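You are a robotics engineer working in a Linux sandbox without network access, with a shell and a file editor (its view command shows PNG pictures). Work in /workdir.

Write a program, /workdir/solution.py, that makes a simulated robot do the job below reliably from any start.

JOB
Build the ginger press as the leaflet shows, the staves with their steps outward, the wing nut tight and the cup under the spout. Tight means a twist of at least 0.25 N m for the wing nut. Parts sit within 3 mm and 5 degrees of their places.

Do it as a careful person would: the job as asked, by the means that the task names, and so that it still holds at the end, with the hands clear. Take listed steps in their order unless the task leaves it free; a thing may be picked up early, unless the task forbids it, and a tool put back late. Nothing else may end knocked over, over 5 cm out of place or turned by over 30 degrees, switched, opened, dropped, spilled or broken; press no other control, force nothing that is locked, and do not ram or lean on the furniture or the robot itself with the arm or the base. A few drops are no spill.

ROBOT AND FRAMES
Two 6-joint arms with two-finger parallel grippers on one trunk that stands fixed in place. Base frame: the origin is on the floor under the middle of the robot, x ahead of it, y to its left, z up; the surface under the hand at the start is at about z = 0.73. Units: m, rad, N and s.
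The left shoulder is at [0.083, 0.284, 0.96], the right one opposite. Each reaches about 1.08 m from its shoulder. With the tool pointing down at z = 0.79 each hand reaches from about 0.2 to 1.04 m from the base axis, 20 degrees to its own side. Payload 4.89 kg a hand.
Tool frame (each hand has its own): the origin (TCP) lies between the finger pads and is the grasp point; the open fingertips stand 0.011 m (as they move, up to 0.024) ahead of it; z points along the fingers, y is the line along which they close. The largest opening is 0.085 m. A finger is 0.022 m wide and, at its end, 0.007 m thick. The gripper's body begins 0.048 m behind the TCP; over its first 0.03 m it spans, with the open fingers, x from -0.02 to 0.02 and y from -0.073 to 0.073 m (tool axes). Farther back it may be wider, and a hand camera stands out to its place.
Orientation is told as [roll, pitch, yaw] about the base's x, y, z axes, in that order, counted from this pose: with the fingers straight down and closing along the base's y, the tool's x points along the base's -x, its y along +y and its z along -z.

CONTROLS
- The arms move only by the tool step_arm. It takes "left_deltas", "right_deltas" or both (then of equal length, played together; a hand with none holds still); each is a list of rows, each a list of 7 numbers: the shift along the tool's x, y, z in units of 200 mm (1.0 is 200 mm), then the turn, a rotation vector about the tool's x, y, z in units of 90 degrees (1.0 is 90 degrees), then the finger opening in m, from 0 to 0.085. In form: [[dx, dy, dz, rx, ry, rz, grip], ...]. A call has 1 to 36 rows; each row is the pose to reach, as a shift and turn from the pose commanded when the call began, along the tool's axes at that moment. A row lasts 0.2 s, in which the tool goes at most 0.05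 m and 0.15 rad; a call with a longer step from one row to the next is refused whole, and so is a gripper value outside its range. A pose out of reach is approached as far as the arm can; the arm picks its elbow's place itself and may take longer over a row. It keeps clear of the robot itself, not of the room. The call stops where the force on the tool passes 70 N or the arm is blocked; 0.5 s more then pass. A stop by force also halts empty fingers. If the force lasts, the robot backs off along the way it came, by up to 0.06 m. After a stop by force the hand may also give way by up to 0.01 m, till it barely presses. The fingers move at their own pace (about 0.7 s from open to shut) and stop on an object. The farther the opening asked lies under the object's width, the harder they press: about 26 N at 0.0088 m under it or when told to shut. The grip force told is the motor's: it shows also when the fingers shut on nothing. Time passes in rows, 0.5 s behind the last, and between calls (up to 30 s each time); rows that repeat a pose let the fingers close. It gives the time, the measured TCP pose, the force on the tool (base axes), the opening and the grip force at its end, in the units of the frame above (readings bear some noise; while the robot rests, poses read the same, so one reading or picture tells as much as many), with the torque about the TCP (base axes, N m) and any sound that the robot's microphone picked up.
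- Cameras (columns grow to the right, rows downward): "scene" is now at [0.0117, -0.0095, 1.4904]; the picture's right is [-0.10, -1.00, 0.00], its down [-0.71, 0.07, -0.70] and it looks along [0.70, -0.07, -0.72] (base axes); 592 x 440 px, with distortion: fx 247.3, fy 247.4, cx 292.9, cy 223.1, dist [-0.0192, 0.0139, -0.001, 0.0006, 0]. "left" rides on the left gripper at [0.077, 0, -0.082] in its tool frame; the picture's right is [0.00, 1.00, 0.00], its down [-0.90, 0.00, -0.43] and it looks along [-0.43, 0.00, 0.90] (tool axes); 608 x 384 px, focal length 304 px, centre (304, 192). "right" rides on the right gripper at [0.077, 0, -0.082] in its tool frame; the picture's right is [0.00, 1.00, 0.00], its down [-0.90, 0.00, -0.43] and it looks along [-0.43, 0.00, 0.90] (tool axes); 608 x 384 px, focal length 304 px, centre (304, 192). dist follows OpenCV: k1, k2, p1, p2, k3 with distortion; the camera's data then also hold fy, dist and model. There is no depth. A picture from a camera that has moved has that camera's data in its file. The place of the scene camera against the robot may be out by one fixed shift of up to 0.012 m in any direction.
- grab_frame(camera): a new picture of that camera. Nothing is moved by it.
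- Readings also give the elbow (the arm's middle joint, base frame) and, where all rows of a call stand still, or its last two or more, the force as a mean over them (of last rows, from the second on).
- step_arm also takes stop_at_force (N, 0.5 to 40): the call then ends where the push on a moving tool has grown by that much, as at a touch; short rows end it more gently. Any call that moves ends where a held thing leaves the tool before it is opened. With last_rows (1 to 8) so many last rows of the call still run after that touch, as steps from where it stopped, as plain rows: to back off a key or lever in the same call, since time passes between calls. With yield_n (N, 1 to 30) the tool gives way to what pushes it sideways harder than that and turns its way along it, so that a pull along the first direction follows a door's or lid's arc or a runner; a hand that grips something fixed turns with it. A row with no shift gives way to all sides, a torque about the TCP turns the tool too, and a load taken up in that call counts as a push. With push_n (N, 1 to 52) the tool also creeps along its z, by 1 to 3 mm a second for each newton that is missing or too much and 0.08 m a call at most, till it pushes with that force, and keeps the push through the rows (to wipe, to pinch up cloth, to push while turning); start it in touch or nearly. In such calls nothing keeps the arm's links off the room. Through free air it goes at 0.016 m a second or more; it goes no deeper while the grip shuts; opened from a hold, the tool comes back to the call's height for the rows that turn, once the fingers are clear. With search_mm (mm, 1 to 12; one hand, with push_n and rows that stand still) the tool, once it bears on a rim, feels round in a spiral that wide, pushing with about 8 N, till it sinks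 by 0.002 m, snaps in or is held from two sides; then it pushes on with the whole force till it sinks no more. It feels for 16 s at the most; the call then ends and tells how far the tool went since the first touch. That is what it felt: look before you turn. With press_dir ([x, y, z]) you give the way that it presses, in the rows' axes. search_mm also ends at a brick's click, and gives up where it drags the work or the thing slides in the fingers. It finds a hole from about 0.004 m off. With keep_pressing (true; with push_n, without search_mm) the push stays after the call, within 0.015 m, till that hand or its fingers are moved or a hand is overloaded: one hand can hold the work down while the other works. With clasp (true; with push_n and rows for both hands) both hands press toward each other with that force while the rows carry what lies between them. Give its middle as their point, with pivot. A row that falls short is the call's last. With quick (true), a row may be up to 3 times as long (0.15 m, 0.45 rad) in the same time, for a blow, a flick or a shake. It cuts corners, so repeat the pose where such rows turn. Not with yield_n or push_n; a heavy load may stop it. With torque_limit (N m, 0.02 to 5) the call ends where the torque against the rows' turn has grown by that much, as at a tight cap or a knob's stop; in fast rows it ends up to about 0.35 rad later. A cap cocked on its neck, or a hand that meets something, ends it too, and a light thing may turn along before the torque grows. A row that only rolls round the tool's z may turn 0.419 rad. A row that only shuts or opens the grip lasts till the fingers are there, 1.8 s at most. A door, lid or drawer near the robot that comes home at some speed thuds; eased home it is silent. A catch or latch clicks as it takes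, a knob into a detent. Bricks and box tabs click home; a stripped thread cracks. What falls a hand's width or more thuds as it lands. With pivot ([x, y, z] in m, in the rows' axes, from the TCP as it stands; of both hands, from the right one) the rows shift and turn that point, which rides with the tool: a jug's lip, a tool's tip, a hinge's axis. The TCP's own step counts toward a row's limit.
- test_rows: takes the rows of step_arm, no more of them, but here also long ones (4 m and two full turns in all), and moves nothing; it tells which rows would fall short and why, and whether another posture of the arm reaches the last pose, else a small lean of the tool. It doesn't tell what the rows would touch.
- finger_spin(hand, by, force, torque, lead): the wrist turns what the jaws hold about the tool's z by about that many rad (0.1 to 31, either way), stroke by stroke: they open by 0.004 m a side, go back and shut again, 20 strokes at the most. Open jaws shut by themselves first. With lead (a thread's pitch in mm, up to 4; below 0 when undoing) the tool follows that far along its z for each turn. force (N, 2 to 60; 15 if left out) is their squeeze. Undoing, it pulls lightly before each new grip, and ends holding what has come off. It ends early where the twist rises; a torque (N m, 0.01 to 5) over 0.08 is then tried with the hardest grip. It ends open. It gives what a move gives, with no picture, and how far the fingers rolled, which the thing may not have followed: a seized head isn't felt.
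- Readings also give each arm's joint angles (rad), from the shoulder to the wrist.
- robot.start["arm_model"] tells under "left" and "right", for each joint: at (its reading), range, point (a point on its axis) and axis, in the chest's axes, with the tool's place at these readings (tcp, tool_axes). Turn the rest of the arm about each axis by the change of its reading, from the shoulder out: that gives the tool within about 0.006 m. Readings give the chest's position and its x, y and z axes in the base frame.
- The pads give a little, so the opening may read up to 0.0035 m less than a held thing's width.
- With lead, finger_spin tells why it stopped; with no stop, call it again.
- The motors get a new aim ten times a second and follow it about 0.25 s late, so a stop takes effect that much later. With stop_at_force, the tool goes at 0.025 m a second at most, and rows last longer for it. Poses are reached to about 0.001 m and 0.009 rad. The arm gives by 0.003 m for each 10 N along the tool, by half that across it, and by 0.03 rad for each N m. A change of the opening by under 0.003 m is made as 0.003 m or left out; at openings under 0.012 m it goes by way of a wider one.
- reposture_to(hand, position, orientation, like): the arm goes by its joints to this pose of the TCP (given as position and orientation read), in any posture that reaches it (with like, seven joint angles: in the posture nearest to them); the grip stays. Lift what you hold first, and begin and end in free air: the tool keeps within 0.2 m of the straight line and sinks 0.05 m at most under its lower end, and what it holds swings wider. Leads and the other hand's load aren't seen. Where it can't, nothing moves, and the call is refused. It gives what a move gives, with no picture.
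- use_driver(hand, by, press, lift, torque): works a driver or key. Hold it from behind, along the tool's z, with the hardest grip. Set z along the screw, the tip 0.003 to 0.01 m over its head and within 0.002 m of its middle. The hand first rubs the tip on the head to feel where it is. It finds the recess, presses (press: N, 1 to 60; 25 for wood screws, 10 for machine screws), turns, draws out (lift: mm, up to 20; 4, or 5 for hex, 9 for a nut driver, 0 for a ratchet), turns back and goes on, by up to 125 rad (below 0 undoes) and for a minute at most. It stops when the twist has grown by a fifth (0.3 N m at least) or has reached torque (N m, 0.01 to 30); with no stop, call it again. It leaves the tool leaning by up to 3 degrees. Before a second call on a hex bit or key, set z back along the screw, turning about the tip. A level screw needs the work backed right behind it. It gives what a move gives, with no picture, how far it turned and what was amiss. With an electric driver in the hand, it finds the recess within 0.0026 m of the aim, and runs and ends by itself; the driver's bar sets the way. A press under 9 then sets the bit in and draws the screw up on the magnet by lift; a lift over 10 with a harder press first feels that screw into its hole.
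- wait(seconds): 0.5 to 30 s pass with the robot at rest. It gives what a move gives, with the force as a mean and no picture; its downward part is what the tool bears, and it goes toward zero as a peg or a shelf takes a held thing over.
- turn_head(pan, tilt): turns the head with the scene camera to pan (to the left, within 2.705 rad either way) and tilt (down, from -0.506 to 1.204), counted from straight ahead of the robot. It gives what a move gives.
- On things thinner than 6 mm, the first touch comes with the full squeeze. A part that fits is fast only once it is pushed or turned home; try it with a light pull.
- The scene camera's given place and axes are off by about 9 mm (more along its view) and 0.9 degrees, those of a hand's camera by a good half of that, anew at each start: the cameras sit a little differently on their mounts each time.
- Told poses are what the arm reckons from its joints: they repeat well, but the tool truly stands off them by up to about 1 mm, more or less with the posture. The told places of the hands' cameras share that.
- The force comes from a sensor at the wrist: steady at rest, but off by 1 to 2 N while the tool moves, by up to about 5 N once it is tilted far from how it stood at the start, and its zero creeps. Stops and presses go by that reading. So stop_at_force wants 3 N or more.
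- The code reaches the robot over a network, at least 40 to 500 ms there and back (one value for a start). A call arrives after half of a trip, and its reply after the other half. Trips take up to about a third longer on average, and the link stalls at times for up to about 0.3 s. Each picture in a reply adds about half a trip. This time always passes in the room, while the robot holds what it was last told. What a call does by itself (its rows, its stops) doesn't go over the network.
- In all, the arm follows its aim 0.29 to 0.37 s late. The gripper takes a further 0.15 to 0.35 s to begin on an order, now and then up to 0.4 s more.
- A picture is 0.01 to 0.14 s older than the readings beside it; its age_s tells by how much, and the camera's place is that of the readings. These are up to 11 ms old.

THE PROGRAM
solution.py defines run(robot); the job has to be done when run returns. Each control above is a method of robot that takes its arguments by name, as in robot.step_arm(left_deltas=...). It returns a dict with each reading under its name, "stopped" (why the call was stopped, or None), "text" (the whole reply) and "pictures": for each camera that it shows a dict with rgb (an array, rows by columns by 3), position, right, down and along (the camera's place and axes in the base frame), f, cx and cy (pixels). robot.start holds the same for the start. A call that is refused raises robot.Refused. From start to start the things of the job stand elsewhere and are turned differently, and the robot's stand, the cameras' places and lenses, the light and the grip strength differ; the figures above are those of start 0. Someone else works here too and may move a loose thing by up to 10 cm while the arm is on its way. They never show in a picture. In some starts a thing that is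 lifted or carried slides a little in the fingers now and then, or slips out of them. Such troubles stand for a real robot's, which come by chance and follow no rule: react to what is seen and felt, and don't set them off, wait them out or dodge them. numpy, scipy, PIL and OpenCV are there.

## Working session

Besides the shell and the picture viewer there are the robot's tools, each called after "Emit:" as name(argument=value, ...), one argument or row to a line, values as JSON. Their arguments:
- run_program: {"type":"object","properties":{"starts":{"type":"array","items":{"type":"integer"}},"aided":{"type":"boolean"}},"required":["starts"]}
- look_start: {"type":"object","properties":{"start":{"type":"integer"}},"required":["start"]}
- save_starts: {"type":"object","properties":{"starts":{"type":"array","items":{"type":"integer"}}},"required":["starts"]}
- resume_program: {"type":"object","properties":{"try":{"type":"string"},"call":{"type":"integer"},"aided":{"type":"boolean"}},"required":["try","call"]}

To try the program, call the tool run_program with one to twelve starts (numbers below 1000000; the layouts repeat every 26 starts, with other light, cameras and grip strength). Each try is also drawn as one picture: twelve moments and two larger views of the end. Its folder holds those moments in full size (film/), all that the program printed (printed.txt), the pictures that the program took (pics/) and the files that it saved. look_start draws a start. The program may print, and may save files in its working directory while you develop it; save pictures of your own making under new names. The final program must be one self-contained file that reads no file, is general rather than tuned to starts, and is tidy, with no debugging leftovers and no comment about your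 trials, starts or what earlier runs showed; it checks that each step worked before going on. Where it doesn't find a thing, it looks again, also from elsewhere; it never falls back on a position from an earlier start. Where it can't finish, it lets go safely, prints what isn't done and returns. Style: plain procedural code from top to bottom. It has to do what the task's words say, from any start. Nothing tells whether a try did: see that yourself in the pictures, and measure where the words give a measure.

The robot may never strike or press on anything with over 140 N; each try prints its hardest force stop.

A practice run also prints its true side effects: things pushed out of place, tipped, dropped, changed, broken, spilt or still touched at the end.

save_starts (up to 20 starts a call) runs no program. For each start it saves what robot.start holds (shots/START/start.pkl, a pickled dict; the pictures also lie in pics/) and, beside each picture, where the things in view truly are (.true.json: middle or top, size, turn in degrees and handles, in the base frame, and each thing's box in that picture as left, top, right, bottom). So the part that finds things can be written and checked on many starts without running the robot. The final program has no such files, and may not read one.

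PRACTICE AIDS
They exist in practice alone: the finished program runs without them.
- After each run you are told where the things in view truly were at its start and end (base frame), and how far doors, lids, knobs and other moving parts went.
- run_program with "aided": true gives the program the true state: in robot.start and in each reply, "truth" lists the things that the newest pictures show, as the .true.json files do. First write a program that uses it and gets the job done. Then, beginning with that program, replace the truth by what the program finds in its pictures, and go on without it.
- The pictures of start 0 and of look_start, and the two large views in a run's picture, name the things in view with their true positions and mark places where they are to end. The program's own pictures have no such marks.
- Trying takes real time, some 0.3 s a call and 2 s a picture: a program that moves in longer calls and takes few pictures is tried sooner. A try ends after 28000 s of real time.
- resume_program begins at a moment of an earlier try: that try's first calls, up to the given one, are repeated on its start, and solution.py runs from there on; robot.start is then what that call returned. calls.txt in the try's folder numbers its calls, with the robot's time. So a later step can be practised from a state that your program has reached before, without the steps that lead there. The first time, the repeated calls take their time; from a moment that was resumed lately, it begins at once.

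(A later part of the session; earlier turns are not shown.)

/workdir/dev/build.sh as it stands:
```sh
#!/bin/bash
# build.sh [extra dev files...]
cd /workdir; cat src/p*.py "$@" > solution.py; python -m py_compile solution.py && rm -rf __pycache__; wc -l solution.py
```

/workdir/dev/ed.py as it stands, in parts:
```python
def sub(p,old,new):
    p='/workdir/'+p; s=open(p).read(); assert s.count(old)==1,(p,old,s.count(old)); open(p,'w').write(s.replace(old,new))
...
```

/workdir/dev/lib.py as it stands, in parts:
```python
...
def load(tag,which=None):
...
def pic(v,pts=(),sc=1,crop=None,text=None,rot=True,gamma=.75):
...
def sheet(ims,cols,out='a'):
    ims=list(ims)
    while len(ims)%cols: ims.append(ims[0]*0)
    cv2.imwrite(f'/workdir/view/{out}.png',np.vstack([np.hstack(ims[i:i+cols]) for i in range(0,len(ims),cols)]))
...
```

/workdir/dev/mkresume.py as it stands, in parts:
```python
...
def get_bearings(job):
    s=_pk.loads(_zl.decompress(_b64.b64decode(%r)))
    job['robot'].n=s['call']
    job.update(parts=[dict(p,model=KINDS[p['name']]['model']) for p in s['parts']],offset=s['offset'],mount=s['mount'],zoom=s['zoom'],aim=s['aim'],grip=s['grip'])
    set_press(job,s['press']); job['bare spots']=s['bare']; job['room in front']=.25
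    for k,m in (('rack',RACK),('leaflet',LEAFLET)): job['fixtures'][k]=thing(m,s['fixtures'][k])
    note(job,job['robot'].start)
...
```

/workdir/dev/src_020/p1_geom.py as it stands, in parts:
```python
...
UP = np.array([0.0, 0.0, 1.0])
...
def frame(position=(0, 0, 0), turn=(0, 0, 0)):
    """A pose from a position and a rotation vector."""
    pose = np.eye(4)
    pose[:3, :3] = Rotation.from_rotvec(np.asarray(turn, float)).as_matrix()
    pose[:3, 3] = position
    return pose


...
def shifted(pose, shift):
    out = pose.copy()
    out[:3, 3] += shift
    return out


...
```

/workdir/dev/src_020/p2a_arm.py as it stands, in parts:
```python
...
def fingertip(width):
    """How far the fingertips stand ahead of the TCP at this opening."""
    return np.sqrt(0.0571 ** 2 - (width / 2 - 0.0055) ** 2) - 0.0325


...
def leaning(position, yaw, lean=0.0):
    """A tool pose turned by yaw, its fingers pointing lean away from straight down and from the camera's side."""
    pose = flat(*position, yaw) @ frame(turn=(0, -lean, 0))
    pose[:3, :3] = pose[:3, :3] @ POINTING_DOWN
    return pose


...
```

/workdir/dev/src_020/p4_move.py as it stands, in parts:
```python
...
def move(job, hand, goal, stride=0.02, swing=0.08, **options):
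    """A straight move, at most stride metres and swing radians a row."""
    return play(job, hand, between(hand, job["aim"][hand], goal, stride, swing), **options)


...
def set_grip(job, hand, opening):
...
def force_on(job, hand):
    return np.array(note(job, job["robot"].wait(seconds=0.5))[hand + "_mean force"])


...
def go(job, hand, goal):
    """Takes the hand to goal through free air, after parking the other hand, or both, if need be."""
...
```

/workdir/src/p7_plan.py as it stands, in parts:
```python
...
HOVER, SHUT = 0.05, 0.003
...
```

View /workdir/view/a.png

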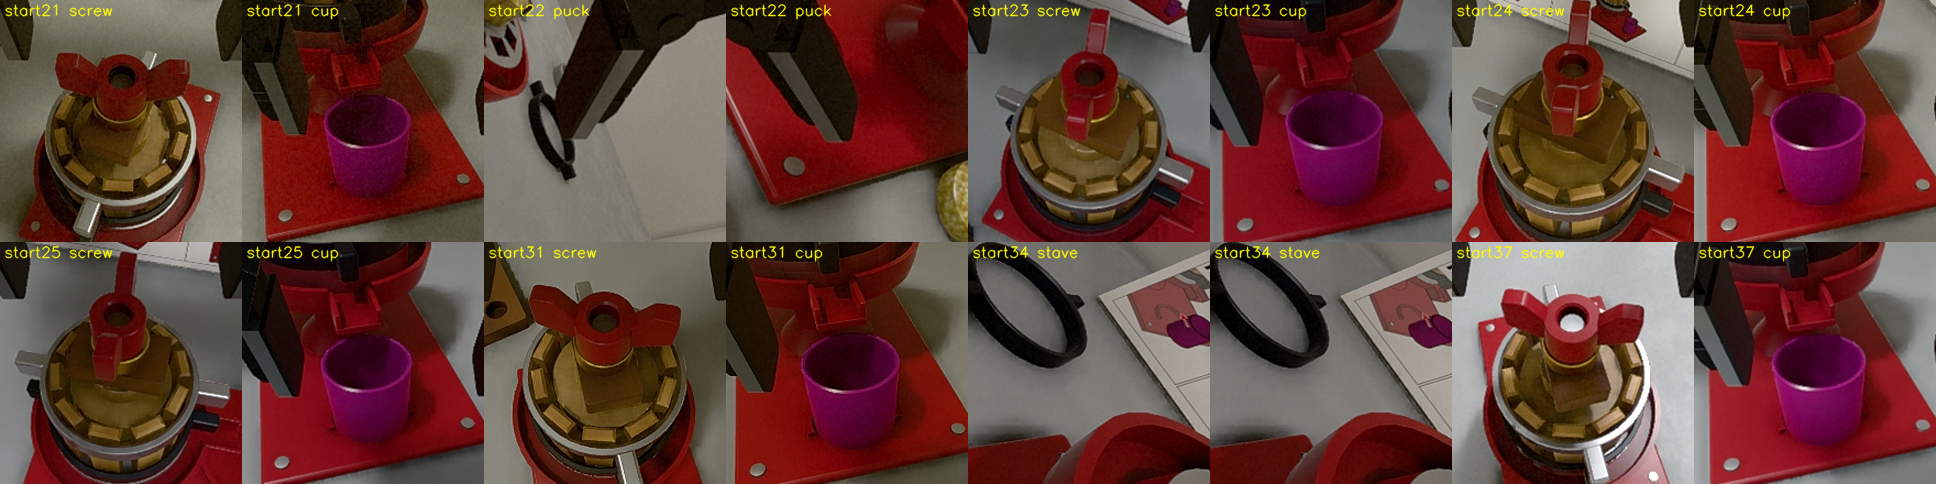

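```bash
cd /workdir; for t in 23 34; do echo == $t; grep "shove\|search_round\|INJECT\|^stave\|set down" runs/021_start$t/out.txt | cut -c1-170 | awk '!(/shove None/ && n++>3)' | sed -n 1,200p | awk '/INJECT/{c++} c>=3' | head -48; done
```

```text
== 23
INJECT stave [0.7053, 0.0827, 0.8176]
  search_round stave loose 0.85 ([0.7085, 0.0799, 0.7692], [-0.0, -0.0, 1.0], 68)
stave t=652 call 219 press l c=2.23 w=16.5 at [-2, 0, 75] lean 0/0 up0 sp 188/55 roll 85/86 op 34.5 drop 10.5 rel 34.5
stave t=695 call 240 press l c=2.35 w=16.5 at [-2, 0, 75] lean 0/0 up0 sp 218/46 roll -12/-88 op 34.5 drop 10.5 rel 34.5
stave t=768 call 262 press l c=2.18 w=16.5 at [-2, 0, 75] lean 0/0 up0 sp 270/75 roll -6/122 op 34.5 drop 10.5 rel 34.5
stave t=831 call 282 press l c=2.19 w=16.5 at [-2, 0, 75] lean 0/0 up0 sp 273/67 roll -10/-125 op 34.5 drop 10.5 rel 34.5
stave t=904 call 305 press l c=2.14 w=16.5 at [-2, 0, 75] lean 0/0 up0 sp 274/86 roll -13/160 op 34.5 drop 10.5 rel 34.5
  shove None
  search_round stave loose 0.87 ([0.7634, 0.1419, 0.7377], [0.0, -1.0, 0.0], 147)
  shove None
  search_round stave loose 0.87 ([0.7634, 0.1419, 0.7377], [0.0, -1.0, 0.0], 147)
  shove None
  search_round stave loose 0.86 ([0.7632, 0.1419, 0.7378], [0.0, -1.0, 0.0], 147)
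  shove None
  search_round stave loose 0.87 ([0.7635, 0.1416, 0.7375], [-0.0, -1.0, 0.0], 147)
  search_round stave loose 0.88 ([0.7632, 0.1417, 0.7377], [0.0, -1.0, 0.0], 147)
  search_round stave loose 0.86 ([0.7632, 0.1413, 0.7374], [0.0, -1.0, 0.0], 147)
  search_round stave loose 0.88 ([0.7634, 0.1418, 0.7374], [0.0, -1.0, 0.0], 147)
  search_round stave loose 0.87 ([0.7634, 0.1417, 0.7377], [0.0, -1.0, 0.0], 147)
  search_round stave loose 0.86 ([0.7631, 0.1418, 0.7378], [0.0, -1.0, 0.0], 147)
  search_round stave loose 0.88 ([0.7633, 0.1419, 0.7378], [0.0, -1.0, 0.0], 147)
  search_round stave loose 0.86 ([0.7632, 0.1416, 0.738], [0.0, -1.0, 0.0], 147)
stave t=1568 call 417 ('table', [0.878, 0.259, 0.738]) l c=5.51 w=78.0 at [0, 0, 39] lean 0/0 up0 sp 171/85 roll -21/4 op 85.0 drop 0.0 rel 85.0
stave t=1619 call 432 ('table', [0.737, 0.06, 0.738]) l c=3.31 w=6.6 at [-2, 0, 72] lean 0/0 up0 sp 74/223 roll 96/19 op 24.6 drop 0.0 rel 24.6
stave t=1657 call 449 ('table', [0.858, 0.22, 0.73]) l c=6.96 w=11.0 at [0, -6, 37] lean 30/60 up1 sp 295/226 roll 20/123 op 29.0 drop 0.0 rel 29.0
stave t=1690 call 465 press l c=2.07 w=16.5 at [-2, 0, 75] lean 0/0 up0 sp 96/83 roll 34/17 op 34.5 drop 10.5 rel 34.5
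INJECT wide hoop [0.7822, -0.0391, 0.9501]
  search_round wide hoop loose 0.79 ([0.7338, -0.0091, 0.7427], [-0.08, -0.08, 0.99], 133)
  search_round wide hoop loose 0.75 ([0.7338, -0.0089, 0.7436], [-0.08, -0.08, 0.99], 133)
== 34
INJECT stave [0.8122, 0.3653, 0.8808]
  search_round stave loose 0.85 ([0.8051, 0.3964, 0.7885], [0.0, 0.0, 1.0], 37)
  search_round stave loose 0.87 ([0.8051, 0.3963, 0.7883], [0.0, -0.0, 1.0], 37)
stave t=806 call 315 press l c=2.09 w=16.5 at [-2, 0, 75] lean 0/0 up0 sp 173/93 roll 28/119 op 34.5 drop 10.5 rel 34.5
INJECT stave [0.8602, 0.2196, 0.8956]
  search_round stave loose 0.85 ([0.8077, 0.2593, 0.7357], [-1.0, 0.0, 0.0], -117)
stave t=852 call 332 press l c=2.05 w=16.5 at [-2, 0, 75] lean 0/0 up0 sp 251/93 roll -4/119 op 34.5 drop 10.5 rel 34.5
stave t=921 call 352 press l c=2.19 w=16.5 at [-2, 0, 75] lean 0/0 up0 sp 225/88 roll 5/-128 op 34.5 drop 10.5 rel 34.5
stave t=982 call 373 press l c=2.12 w=16.5 at [-2, 0, 75] lean 0/0 up0 sp 212/105 roll 9/156 op 34.5 drop 10.5 rel 34.5
  shove None
  search_round stave loose 0.85 ([0.8078, 0.2591, 0.7357], [-1.0, 0.0, 0.0], -146)
  shove None
  search_round stave loose 0.87 ([0.8078, 0.2592, 0.7355], [-1.0, 0.0, 0.0], -137)
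  shove None
  search_round stave loose 0.84 ([0.808, 0.2593, 0.7357], [-1.0, 0.0, 0.0], -144)
  shove None
  search_round stave loose 0.87 ([0.8076, 0.2592, 0.7356], [-1.0, 0.0, 0.0], -129)
  search_round stave loose 0.84 ([0.8078, 0.2592, 0.7355], [-1.0, 0.0, 0.0], -146)
  search_round stave loose 0.83 ([0.8082, 0.2592, 0.7358], [-1.0, 0.0, 0.0], -163)
  search_round stave loose 0.85 ([0.8077, 0.2593, 0.7357], [-1.0, 0.0, 0.0], -141)
  search_round stave loose 0.85 ([0.8075, 0.2593, 0.7357], [-1.0, 0.0, 0.0], -151)
  search_round stave loose 0.84 ([0.8077, 0.2591, 0.7356], [-1.0, 0.0, 0.0], -168)
  search_round stave loose 0.86 ([0.8078, 0.2593, 0.7356], [-1.0, 0.0, 0.0], -125)
  search_round stave loose 0.86 ([0.8079, 0.2591, 0.7356], [-1.0, 0.0, 0.0], -133)
  search_round stave loose 0.85 ([0.8077, 0.2593, 0.7359], [-1.0, 0.0, 0.0], -126)
  search_round stave loose 0.86 ([0.8074, 0.2591, 0.7356], [-1.0, 0.0, 0.0], -137)
  search_round stave loose 0.85 ([0.8076, 0.2592, 0.7354], [-1.0, 0.0, 0.0], -121)
  search_round stave loose 0.85 ([0.8076, 0.2591, 0.7355], [-1.0, 0.0, 0.0], -129)
  search_round stave loose 0.87 ([0.8077, 0.2592, 0.7356], [-1.0, 0.0, 0.0], -145)
  search_round stave loose 0.86 ([0.8077, 0.2593, 0.7357], [-1.0, 0.0, 0.0], -144)
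  search_round stave loose 0.85 ([0.8078, 0.2591, 0.7356], [-1.0, 0.0, 0.0], -146)
  search_round stave loose 0.84 ([0.8078, 0.2592, 0.7355], [-1.0, 0.0, 0.0], -121)
  search_round stave loose 0.86 ([0.8079, 0.259, 0.7354], [-1.0, 0.0, 0.0], -133)
  search_round stave loose 0.85 ([0.8078, 0.2592, 0.7358], [-1.0, 0.0, 0.0], -131)
  search_round stave loose 0.84 ([0.8078, 0.2591, 0.7357], [-1.0, 0.0, 0.0], -141)
  search_round stave loose 0.84 ([0.8077, 0.2591, 0.7356], [-1.0, 0.0, 0.0], -119)
  search_round stave loose 0.85 ([0.808, 0.2592, 0.7356], [-1.0, 0.0, 0.0], -143)
  search_round stave loose 0.87 ([0.8078, 0.2592, 0.7354], [-1.0, 0.0, 0.0], -154)
```

```bash
cd /workdir; for t in 22 23 34; do grep -n -A12 "shove None" runs/021_start$t/out.txt | grep "^[0-9]*-    v" | head -5 | tr '\n' ' '; echo; done; cat > dev/t40.py <<'E'
exec(open('/workdir/dev/lib.py').read())
import re
ims=[]
for t in (22,23,34):
    L=open(f'/workdir/runs/021_start{t}/out.txt').read().split('shove None')[1]
    ns=[int(x) for x in re.findall(r'  v(\d+)',L)]
    V=load(f'021_start{t}',ns[:1]+ns[-3:-1]); print(t,ns)
    ims+=[pic(v) for v in V]
sheet(ims,3)
E
python3 dev/t40.py
```

```text
44-    v37 r call 104 45-    v38 r call 107 46-    v39 r call 109 47-    v40 r call 112 52-    v41 r call 114 
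227-    v91 l call 331 228-    v92 l call 333 229-    v93 l call 335 230-    v94 l call 337 235-    v95 l call 339 
262-    v106 l call 397 263-    v107 l call 399 264-    v108 l call 401 265-    v109 l call 403 270-    v110 l call 405 
22 [37, 38, 39, 40]
23 [91, 92, 93, 94]
34 [106, 107, 108, 109]
```

View /workdir/view/a.png

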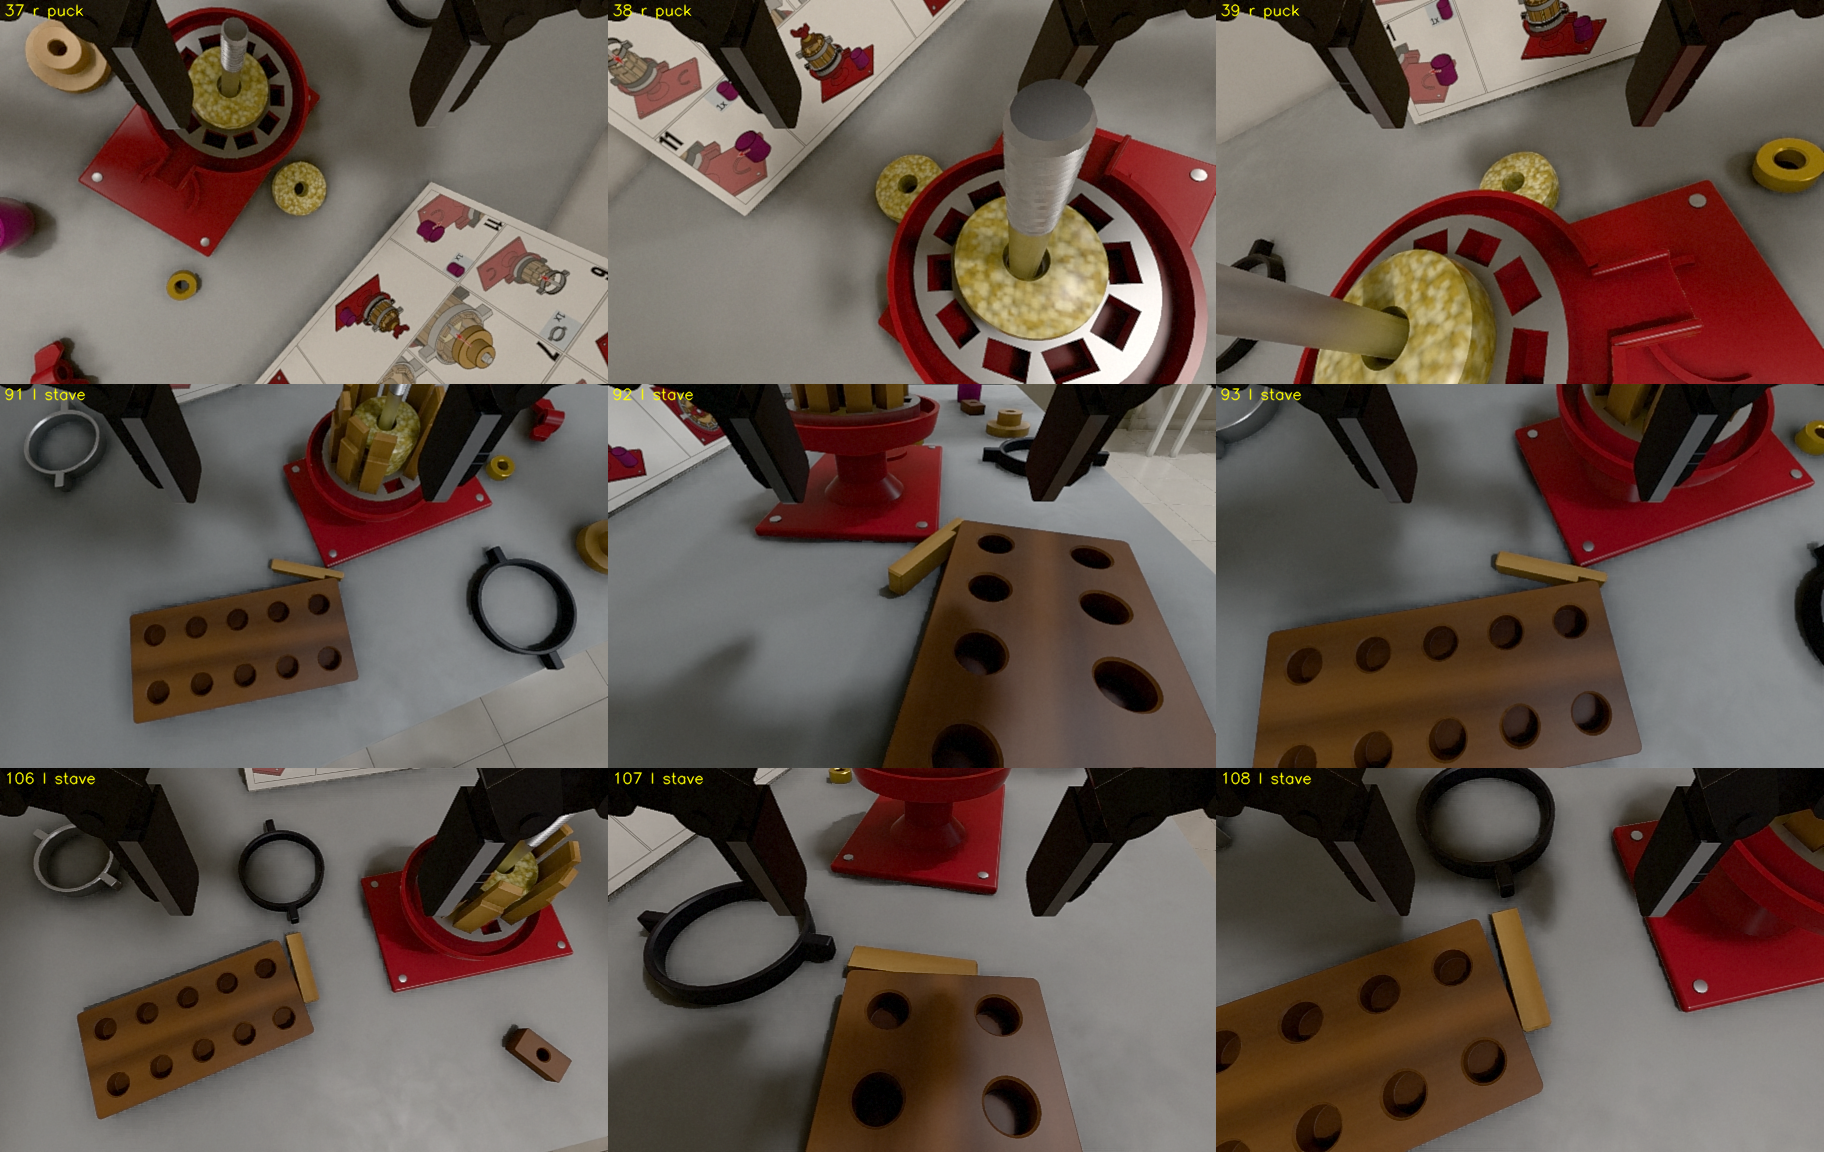

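```bash
cd /workdir; cat dev/mkresume.py; cat dev/ed.py; sed -n 392,400p runs/021_start34/calls.txt | cut -c1-160; sed -n 100,106p runs/021_start22/calls.txt | cut -c1-160; cat src/p5_press.py | sed -n 1,75p
```

```text
import pickle,sys,glob,base64,zlib,numpy as np
d=sorted(glob.glob(f'/workdir/runs/*{sys.argv[1]}'))[-1]; S=[]
with open(d+'/states.pkl','rb') as f:
    while True:
        try: S.append(pickle.load(f))
        except EOFError: break
done=lambda s:sum(p['state']=='fitted' for p in s['parts'])
if sys.argv[2][0]=='v':
    with open(d+'/views.pkl','rb') as f:
        while True:
            v=pickle.load(f)
            if v['n']==int(sys.argv[2][1:]): break
    s=dict(S[-1],**{k:v[k] for k in ('parts','fixtures','grip')},call=int(sys.argv[3]),aim={})
    for p in s['parts']:
        if p['state']=='held': p['state']='loose'; p['pose']=v['tool'][v['hand']]@p['in hand']; p['pose'][2,3]=s['press'][2,3]-.08
elif sys.argv[2][0]=='c': s=[s for s in S if s['call']==int(sys.argv[2][1:])][-1]
else: s=[s for s in S if done(s)==int(sys.argv[2])][0]
print(d,'call',s['call'],s['place'],s['clock'])
open('/workdir/dev/resume.py','w').write('''

import base64 as _b64, zlib as _zl
def get_bearings(job):
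    s=_pk.loads(_zl.decompress(_b64.b64decode(%r)))
    job['robot'].n=s['call']
    job.update(parts=[dict(p,model=KINDS[p['name']]['model']) for p in s['parts']],offset=s['offset'],mount=s['mount'],zoom=s['zoom'],aim=s['aim'],grip=s['grip'])
    set_press(job,s['press']); job['bare spots']=s['bare']; job['room in front']=.25
    for k,m in (('rack',RACK),('leaflet',LEAFLET)): job['fixtures'][k]=thing(m,s['fixtures'][k])
    note(job,job['robot'].start)
'''%base64.b64encode(zlib.compress(pickle.dumps(s))).decode())
def sub(p,old,new):
    p='/workdir/'+p; s=open(p).read(); assert s.count(old)==1,(p,old,s.count(old)); open(p,'w').write(s.replace(old,new))
def swap(p,a,b,new):
    p='/workdir/'+p; s=open(p).read(); i=s.index(a); j=s.index(b,i+1) if b else len(s); open(p,'w').write(s[:i]+new+s[j:])
392 1041.4 s step_arm
393 1041.6 s grab_frame
394 1042.0 s grab_frame
395 1078.4 s step_arm
396 1079.7 s step_arm
397 1079.9 s grab_frame
398 1085.8 s step_arm
399 1086.0 s grab_frame
400 1090.4 s step_arm
100 313.5 s step_arm
101 313.6 s grab_frame
102 351.2 s step_arm
103 354.3 s step_arm
104 354.4 s grab_frame
105 362.5 s step_arm
106 365.4 s step_arm


# ---------------------------------------------------------------- finding the press, calibrating the cameras

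def take_view(job, hand):
    picture = job["robot"].grab_frame(camera=hand)["pictures"][hand]
    rgb = picture["rgb"].astype(np.float32)
    told = shifted(camera_of(picture), job["offset"][hand])
    return dict(hand=hand, told=told, camera=told @ job["mount"][hand], rgb=rgb,
                told_f=picture["f"], f=picture["f"] * job["zoom"][hand],
                centre=np.array([picture["cx"], picture["cy"]]) - 0.5,
                light=(rgb / max(np.percentile(rgb, 70), 1)) ** 2.2,
                hands=[hand_at(job["tool"][side], job["width"][side]) for side in HANDS])


def viewpoint(job, hand, target, heading, slant, roll, reach, suits=lambda pose: True):
    """The free tool pose nearest to the wished-for look at target that has it in plain sight; None if there is none."""
    changes = np.mgrid[-7:9, -2:4, -4:5, 0:4].reshape(4, -1).T
    changes = changes[np.argsort(np.abs(changes) @ (1.0, 0.8, 0.7, 0.75), kind="stable")]
    things = room(job)
    blockers = [item for item in things if gap(item["model"]["solids"], carry(inverse(item["pose"]), [target]))[0] > 0.008]
    for turn, more_slant, more_roll, more_reach in changes * (22.5 * DEG, 10 * DEG, 35 * DEG, 0.03):
        if not -0.01 < slant + more_slant < 76 * DEG:
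            continue
        pose = looking(target, heading + turn, slant + more_slant, roll + more_roll, reach + more_reach)
        eye = carry(pose, CAMERA_AT)
        if (reachable(hand, pose, 0.012) and -pose[2, 2] > 0.35 and first_hit(blockers, eye, (target - eye)[None])[0] > 1
                and headroom(job, hand, pose, things, 0.02) >= 0.02 and arm_is_clear(hand, pose, things, 0.02)
                and suits(pose)):
            return pose
    return None


def scene_from_above(picture, z, xs, ys):
    """The scene picture as a map of the level z, with the table's grey made white."""
    lens = np.array([[picture["f"], 0, picture["cx"] - 0.5], [0, picture.get("fy", picture["f"]), picture["cy"] - 0.5],
                     [0, 0, 1]])
    grid = np.stack(np.meshgrid(xs, ys, [z], indexing="ij"), -1).reshape(-1, 3)
    pixels = cv2.projectPoints(carry(inverse(camera_of(picture)), grid), np.zeros(3), np.zeros(3), lens,
                               np.array(picture.get("dist", np.zeros(5)), float))[0]
    top = sample(picture["rgb"].astype(np.float32), pixels.reshape(len(xs), len(ys), 2))
    return top / np.median(top.reshape(-1, 3), 0)


def spot_press(picture, table_z):
    """The press's rough pose from the scene picture, by the red tray round the grey disc; None if it doesn't show."""
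    xs, ys = np.arange(0.5, 1.15, 0.002), np.arange(-0.5, 0.5, 0.002)

    def redness(z):
        top = scene_from_above(picture, z, xs, ys)
        return np.clip((top[..., 0] - top[..., 1:].max(2)) / (top.max(2) + 0.1) * 2 - 0.3, 0, 1)

    radius = np.hypot(*np.mgrid[-35:36, -35:36]) * 0.002
    tray, disc = (radius > 0.053) & (radius < 0.065), radius < 0.048
    score = cv2.filter2D(redness(table_z + TABLE_BELOW_DISC), -1, tray / tray.sum() - disc / disc.sum())
    row, column = np.unravel_index(score.argmax(), score.shape)
    if score.max() < 0.3:
        return None
    base, tail = redness(table_z + 0.006), np.mgrid[-0.066:0.067:0.006, -0.131:-0.07:0.006, 0:1].reshape(3, -1).T
    poses = [flat(xs[row], ys[column], table_z + TABLE_BELOW_DISC, yaw) for yaw in np.arange(-180, 180, 3) * DEG]
    return max(poses, key=lambda pose: sample(base, ((carry(pose, tail)[:, :2] - (xs[0], ys[0])) / 0.002)[:, ::-1]).mean())


def slot_pose(number):
    return flat(0, 0, 0, 36 * DEG * number) @ flat(SLOT_CIRCLE, 0, 0)


def disc_edges():
    """Points on the rims of the disc and its slots, each with a tangent that has the bright disc on its left."""
    rows = []
    for number in range(10):
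        slot = slot_pose(number)
        for share in (-0.55, -0.18, 0.18, 0.55):
            for side in (1, -1):
                rows.append([*carry(slot, (side * 0.006, share * 0.00875, 0)), *(-side * slot[:3, 1])])
```

```bash
cd /workdir; python3 dev/mkresume.py 021_start34 v106 397; cat > dev/x_drag.py <<'E'

def _truth(job,name):
    r=job['robot'].grab_frame(camera='left'); 
    return [(t['name'],np.round(t['centre'],4).tolist(),t['yaw'],t['tilt']) for t in r['truth'] if t['name'].startswith(name) and t['centre'][2]<.76]
def build_press(job):
    get_bearings(job); job['tag']='x'; h='left'
    set_grip(job,h,SHUT)
    at=np.array([.800,.257,.741]); 
    for mode,push,force in (('plain',np.array([0,-.02,0]),4),('plain',np.array([-.025,-.005,0]),4),('push',np.array([-.025,0,0]),5)):
        tool=leaning(at,0,0)@frame((0,0,-fingertip(SHUT)))
        go(job,h,shifted(tool,UP*.05)); print(_truth(job,'stave'))
        move(job,h,shifted(tool,UP*.004),stride=.004,stop_at_force=4)
        st=move(job,h,shifted(tool,-UP*.004),stride=.001,stop_at_force=force)
        print(mode,'touch',bool(st),((job['tool'][h][:3,3]-tool[:3,3])*1000).round(1),force_on(job,h))
        for k in range(2):
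            if mode=='plain': st=move(job,h,shifted(job['aim'][h],push/2),stride=.003,stop_at_force=12)
            else: st=move(job,h,shifted(job['aim'][h],push/2),stride=.003,push_n=force)
            print('  drag',st,((job['tool'][h][:3,3]-tool[:3,3])*1000).round(1),job['reply'][h+'_ft_force'])
        move(job,h,shifted(job['aim'][h],UP*.05)); T=_truth(job,'stave'); print(T)
        c=[t for t in T if t[0]=='stave'][0][1]; at=np.array([c[0]-.008,c[1],.741])
E
dev/build.sh dev/dbg.py dev/resume.py dev/x_drag.py
```

```text
/workdir/runs/021_start34 call 397 stave 982.4
2446 solution.py
```

Emit:
resume_program(
  try="021_start34",
  call=397,
  aided=true,
)

```text
start 34: the program ran to its end; ended at 1133 s after 31 calls; force stops 0; side effects: none; picture: runs/022_start34/film.png
truly, at the start (base frame, m): stave middle [0.729, 0.455, 0.774], turned 10.0 degrees; stave middle [0.737, 0.414, 0.774], turned 10.0 degrees; stave middle [0.744, 0.372, 0.774], turned 10.0 degrees; stave middle [0.751, 0.331, 0.774], turned 10.0 degrees; stave middle [0.758, 0.289, 0.774], turned 10.0 degrees; stave middle [0.784, 0.464, 0.774], turned 10.0 degrees; stave middle [0.791, 0.423, 0.774], turned 10.0 degrees; stave middle [0.798, 0.381, 0.774], turned 10.0 degrees; stave middle [0.805, 0.34, 0.774], turned 10.0 degrees; stave middle [0.812, 0.299, 0.774], turned 10.0 degrees; wide hoop middle [0.928, 0.259, 0.737], turned -88.0 degrees; narrow hoop middle [0.991, 0.494, 0.737], turned -45.0 degrees; puck of grated ginger middle [0.858, -0.147, 0.74], turned 71.0 degrees; puck of grated ginger middle [0.976, -0.209, 0.74], turned 70.0 degrees; pressing plate middle [0.85, -0.399, 0.744], turned 104.0 degrees; pressing block middle [0.669, 0.045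, 0.738], turned 38.0 degrees
truly, at the end (base frame, m): stave middle [0.818, 0.131, 0.835], turned 108.0 degrees; stave middle [0.818, 0.059, 0.835], turned -108.0 degrees; stave middle [0.861, 0.117, 0.835], turned 36.0 degrees; stave middle [0.799, 0.073, 0.835], turned -144.0 degrees; stave middle [0.799, 0.118, 0.835], turned 144.0 degrees; stave middle [0.808, 0.262, 0.736], turned 3.0 degrees; stave middle [0.842, 0.131, 0.835], turned 72.0 degrees; stave middle [0.861, 0.073, 0.835], turned -36.0 degrees; wide hoop middle [0.928, 0.259, 0.737], turned -88.0 degrees; narrow hoop middle [0.991, 0.494, 0.737], turned -45.0 degrees; puck of grated ginger middle [0.83, 0.095, 0.84], turned 99.0 degrees; pressing plate middle [0.85, -0.399, 0.744], turned 104.0 degrees; pressing block middle [0.669, 0.045, 0.738], turned 38.0 degrees; thrust ring middle [0.965, -0.024, 0.736], turned -118.0 degrees; juice cup middle [0.678, -0.158, 0.752], turned 84.0 degrees; wing nut middle [0.763, -0.188, 0.742], turned -16.0 degrees
[('stave', [0.808, 0.26, 0.736], 2.0, 90)]
plain touch True [ 0.4  0.3 -0.5] [-0.39  1.4   0.74]
  drag None [ 0.5 -9.9 -0.1] [-0.2, 1.7, 0.4]
  drag None [  0.1 -20.   -0.4] [0.0, 0.5, -0.2]
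[('stave', [0.808, 0.262, 0.736], 3.0, 90)]
[('stave', [0.808, 0.262, 0.736], 3.0, 90)]
plain touch True [-0.5 -0.2  2.9] [-0.27  0.93 -0.02]
  drag None [-12.7  -2.5   3.1] [-0.4, 0.8, 0.1]
  drag None [-24.7  -5.3   3.1] [0.4, 0.9, 0.9]
[('stave', [0.808, 0.262, 0.736], 3.0, 90)]
[('stave', [0.808, 0.262, 0.736], 3.0, 90)]
push touch True [0.5 0.2 2.6] [-0.09  0.29  0.56]
  drag None [-10.9   0.2   2.8] [2.2, 0.9, 6.8]
  drag None [-24.1  -0.1   3. ] [1.7, 1.3, 4.9]
[('stave', [0.808, 0.262, 0.736], 3.0, 90)]
The press is built.
```

```bash
cd /workdir; python3 - <<'E'
exec(open('dev/ed.py').read())
sub('dev/x_drag.py',"(('plain',np.array([0,-.02,0]),4),('plain',np.array([-.025,-.005,0]),4),('push',np.array([-.025,0,0]),5))","(('push',np.array([-.02,0,0]),4),('push',np.array([0,-.012,0]),4),('push',np.array([-.02,-.01,0]),8))")
sub('dev/x_drag.py',"c[0]-.008,c[1],.741","c[0]-.008,c[1]-.003,.741")
E
dev/build.sh dev/dbg.py dev/resume.py dev/x_drag.py
```

```text
2446 solution.py
```

Emit:
resume_program(
  try="021_start34",
  call=397,
  aided=true,
)

```text
start 34: the program ran to its end; ended at 1135 s after 31 calls; force stops 0; side effects: none; picture: runs/023_start34/film.png
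truly, at the start (base frame, m): stave middle [0.729, 0.455, 0.774], turned 10.0 degrees; stave middle [0.737, 0.414, 0.774], turned 10.0 degrees; stave middle [0.744, 0.372, 0.774], turned 10.0 degrees; stave middle [0.751, 0.331, 0.774], turned 10.0 degrees; stave middle [0.758, 0.289, 0.774], turned 10.0 degrees; stave middle [0.784, 0.464, 0.774], turned 10.0 degrees; stave middle [0.791, 0.423, 0.774], turned 10.0 degrees; stave middle [0.798, 0.381, 0.774], turned 10.0 degrees; stave middle [0.805, 0.34, 0.774], turned 10.0 degrees; stave middle [0.812, 0.299, 0.774], turned 10.0 degrees; wide hoop middle [0.928, 0.259, 0.737], turned -88.0 degrees; narrow hoop middle [0.991, 0.494, 0.737], turned -45.0 degrees; puck of grated ginger middle [0.858, -0.147, 0.74], turned 71.0 degrees; puck of grated ginger middle [0.976, -0.209, 0.74], turned 70.0 degrees; pressing plate middle [0.85, -0.399, 0.744], turned 104.0 degrees; pressing block middle [0.669, 0.045, 0.738], turned 38.0 degrees
truly, at the end (base frame, m): stave middle [0.818, 0.131, 0.835], turned 108.0 degrees; stave middle [0.818, 0.059, 0.835], turned -108.0 degrees; stave middle [0.861, 0.117, 0.835], turned 36.0 degrees; stave middle [0.799, 0.073, 0.835], turned -144.0 degrees; stave middle [0.799, 0.118, 0.835], turned 144.0 degrees; stave middle [0.769, 0.243, 0.736], turned 1.0 degrees; stave middle [0.861, 0.073, 0.835], turned -36.0 degrees; wide hoop middle [0.928, 0.259, 0.737], turned -88.0 degrees; narrow hoop middle [0.991, 0.494, 0.737], turned -45.0 degrees; puck of grated ginger middle [0.83, 0.095, 0.84], turned 99.0 degrees; pressing plate middle [0.85, -0.399, 0.744], turned 104.0 degrees; pressing block middle [0.669, 0.045, 0.738], turned 38.0 degrees; thrust ring middle [0.965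, -0.024, 0.736], turned -118.0 degrees; juice cup middle [0.678, -0.158, 0.752], turned 84.0 degrees; wing nut middle [0.763, -0.188, 0.742], turned -16.0 degrees; stave holder middle [0.769, 0.38, 0.74], turned -81.0 degrees
[('stave', [0.808, 0.26, 0.736], 2.0, 90)]
push touch True [ 0.  -0.2 -0.5] [-0.35  1.11  0.27]
  drag None [-9.8  0.3 -0.2] [0.8, 0.3, 4.2]
  drag None [-19.1  -0.1  -0.2] [1.4, -0.5, 2.9]
[('stave', [0.789, 0.26, 0.736], 3.0, 90)]
[('stave', [0.789, 0.26, 0.736], 3.0, 90)]
push touch True [ 0.2  0.3 -0.4] [-0.54  0.83  0.44]
  drag None [ 0.1 -4.5 -0.4] [-0.5, 1.0, 4.8]
  drag None [ -0.1 -10.9  -0.4] [-1.2, 1.5, 5.4]
[('stave', [0.788, 0.25, 0.736], 3.0, 90)]
[('stave', [0.788, 0.25, 0.736], 3.0, 90)]
push touch True [ 0.  -0.1 -0.2] [0.78 0.29 0.05]
  drag None [-9.  -4.5 -0.5] [2.4, 1.2, 8.7]
  drag None [-19.3  -9.3  -0.7] [1.5, 1.6, 8.1]
[('stave', [0.769, 0.243, 0.736], 1.0, 90)]
The press is built.
```

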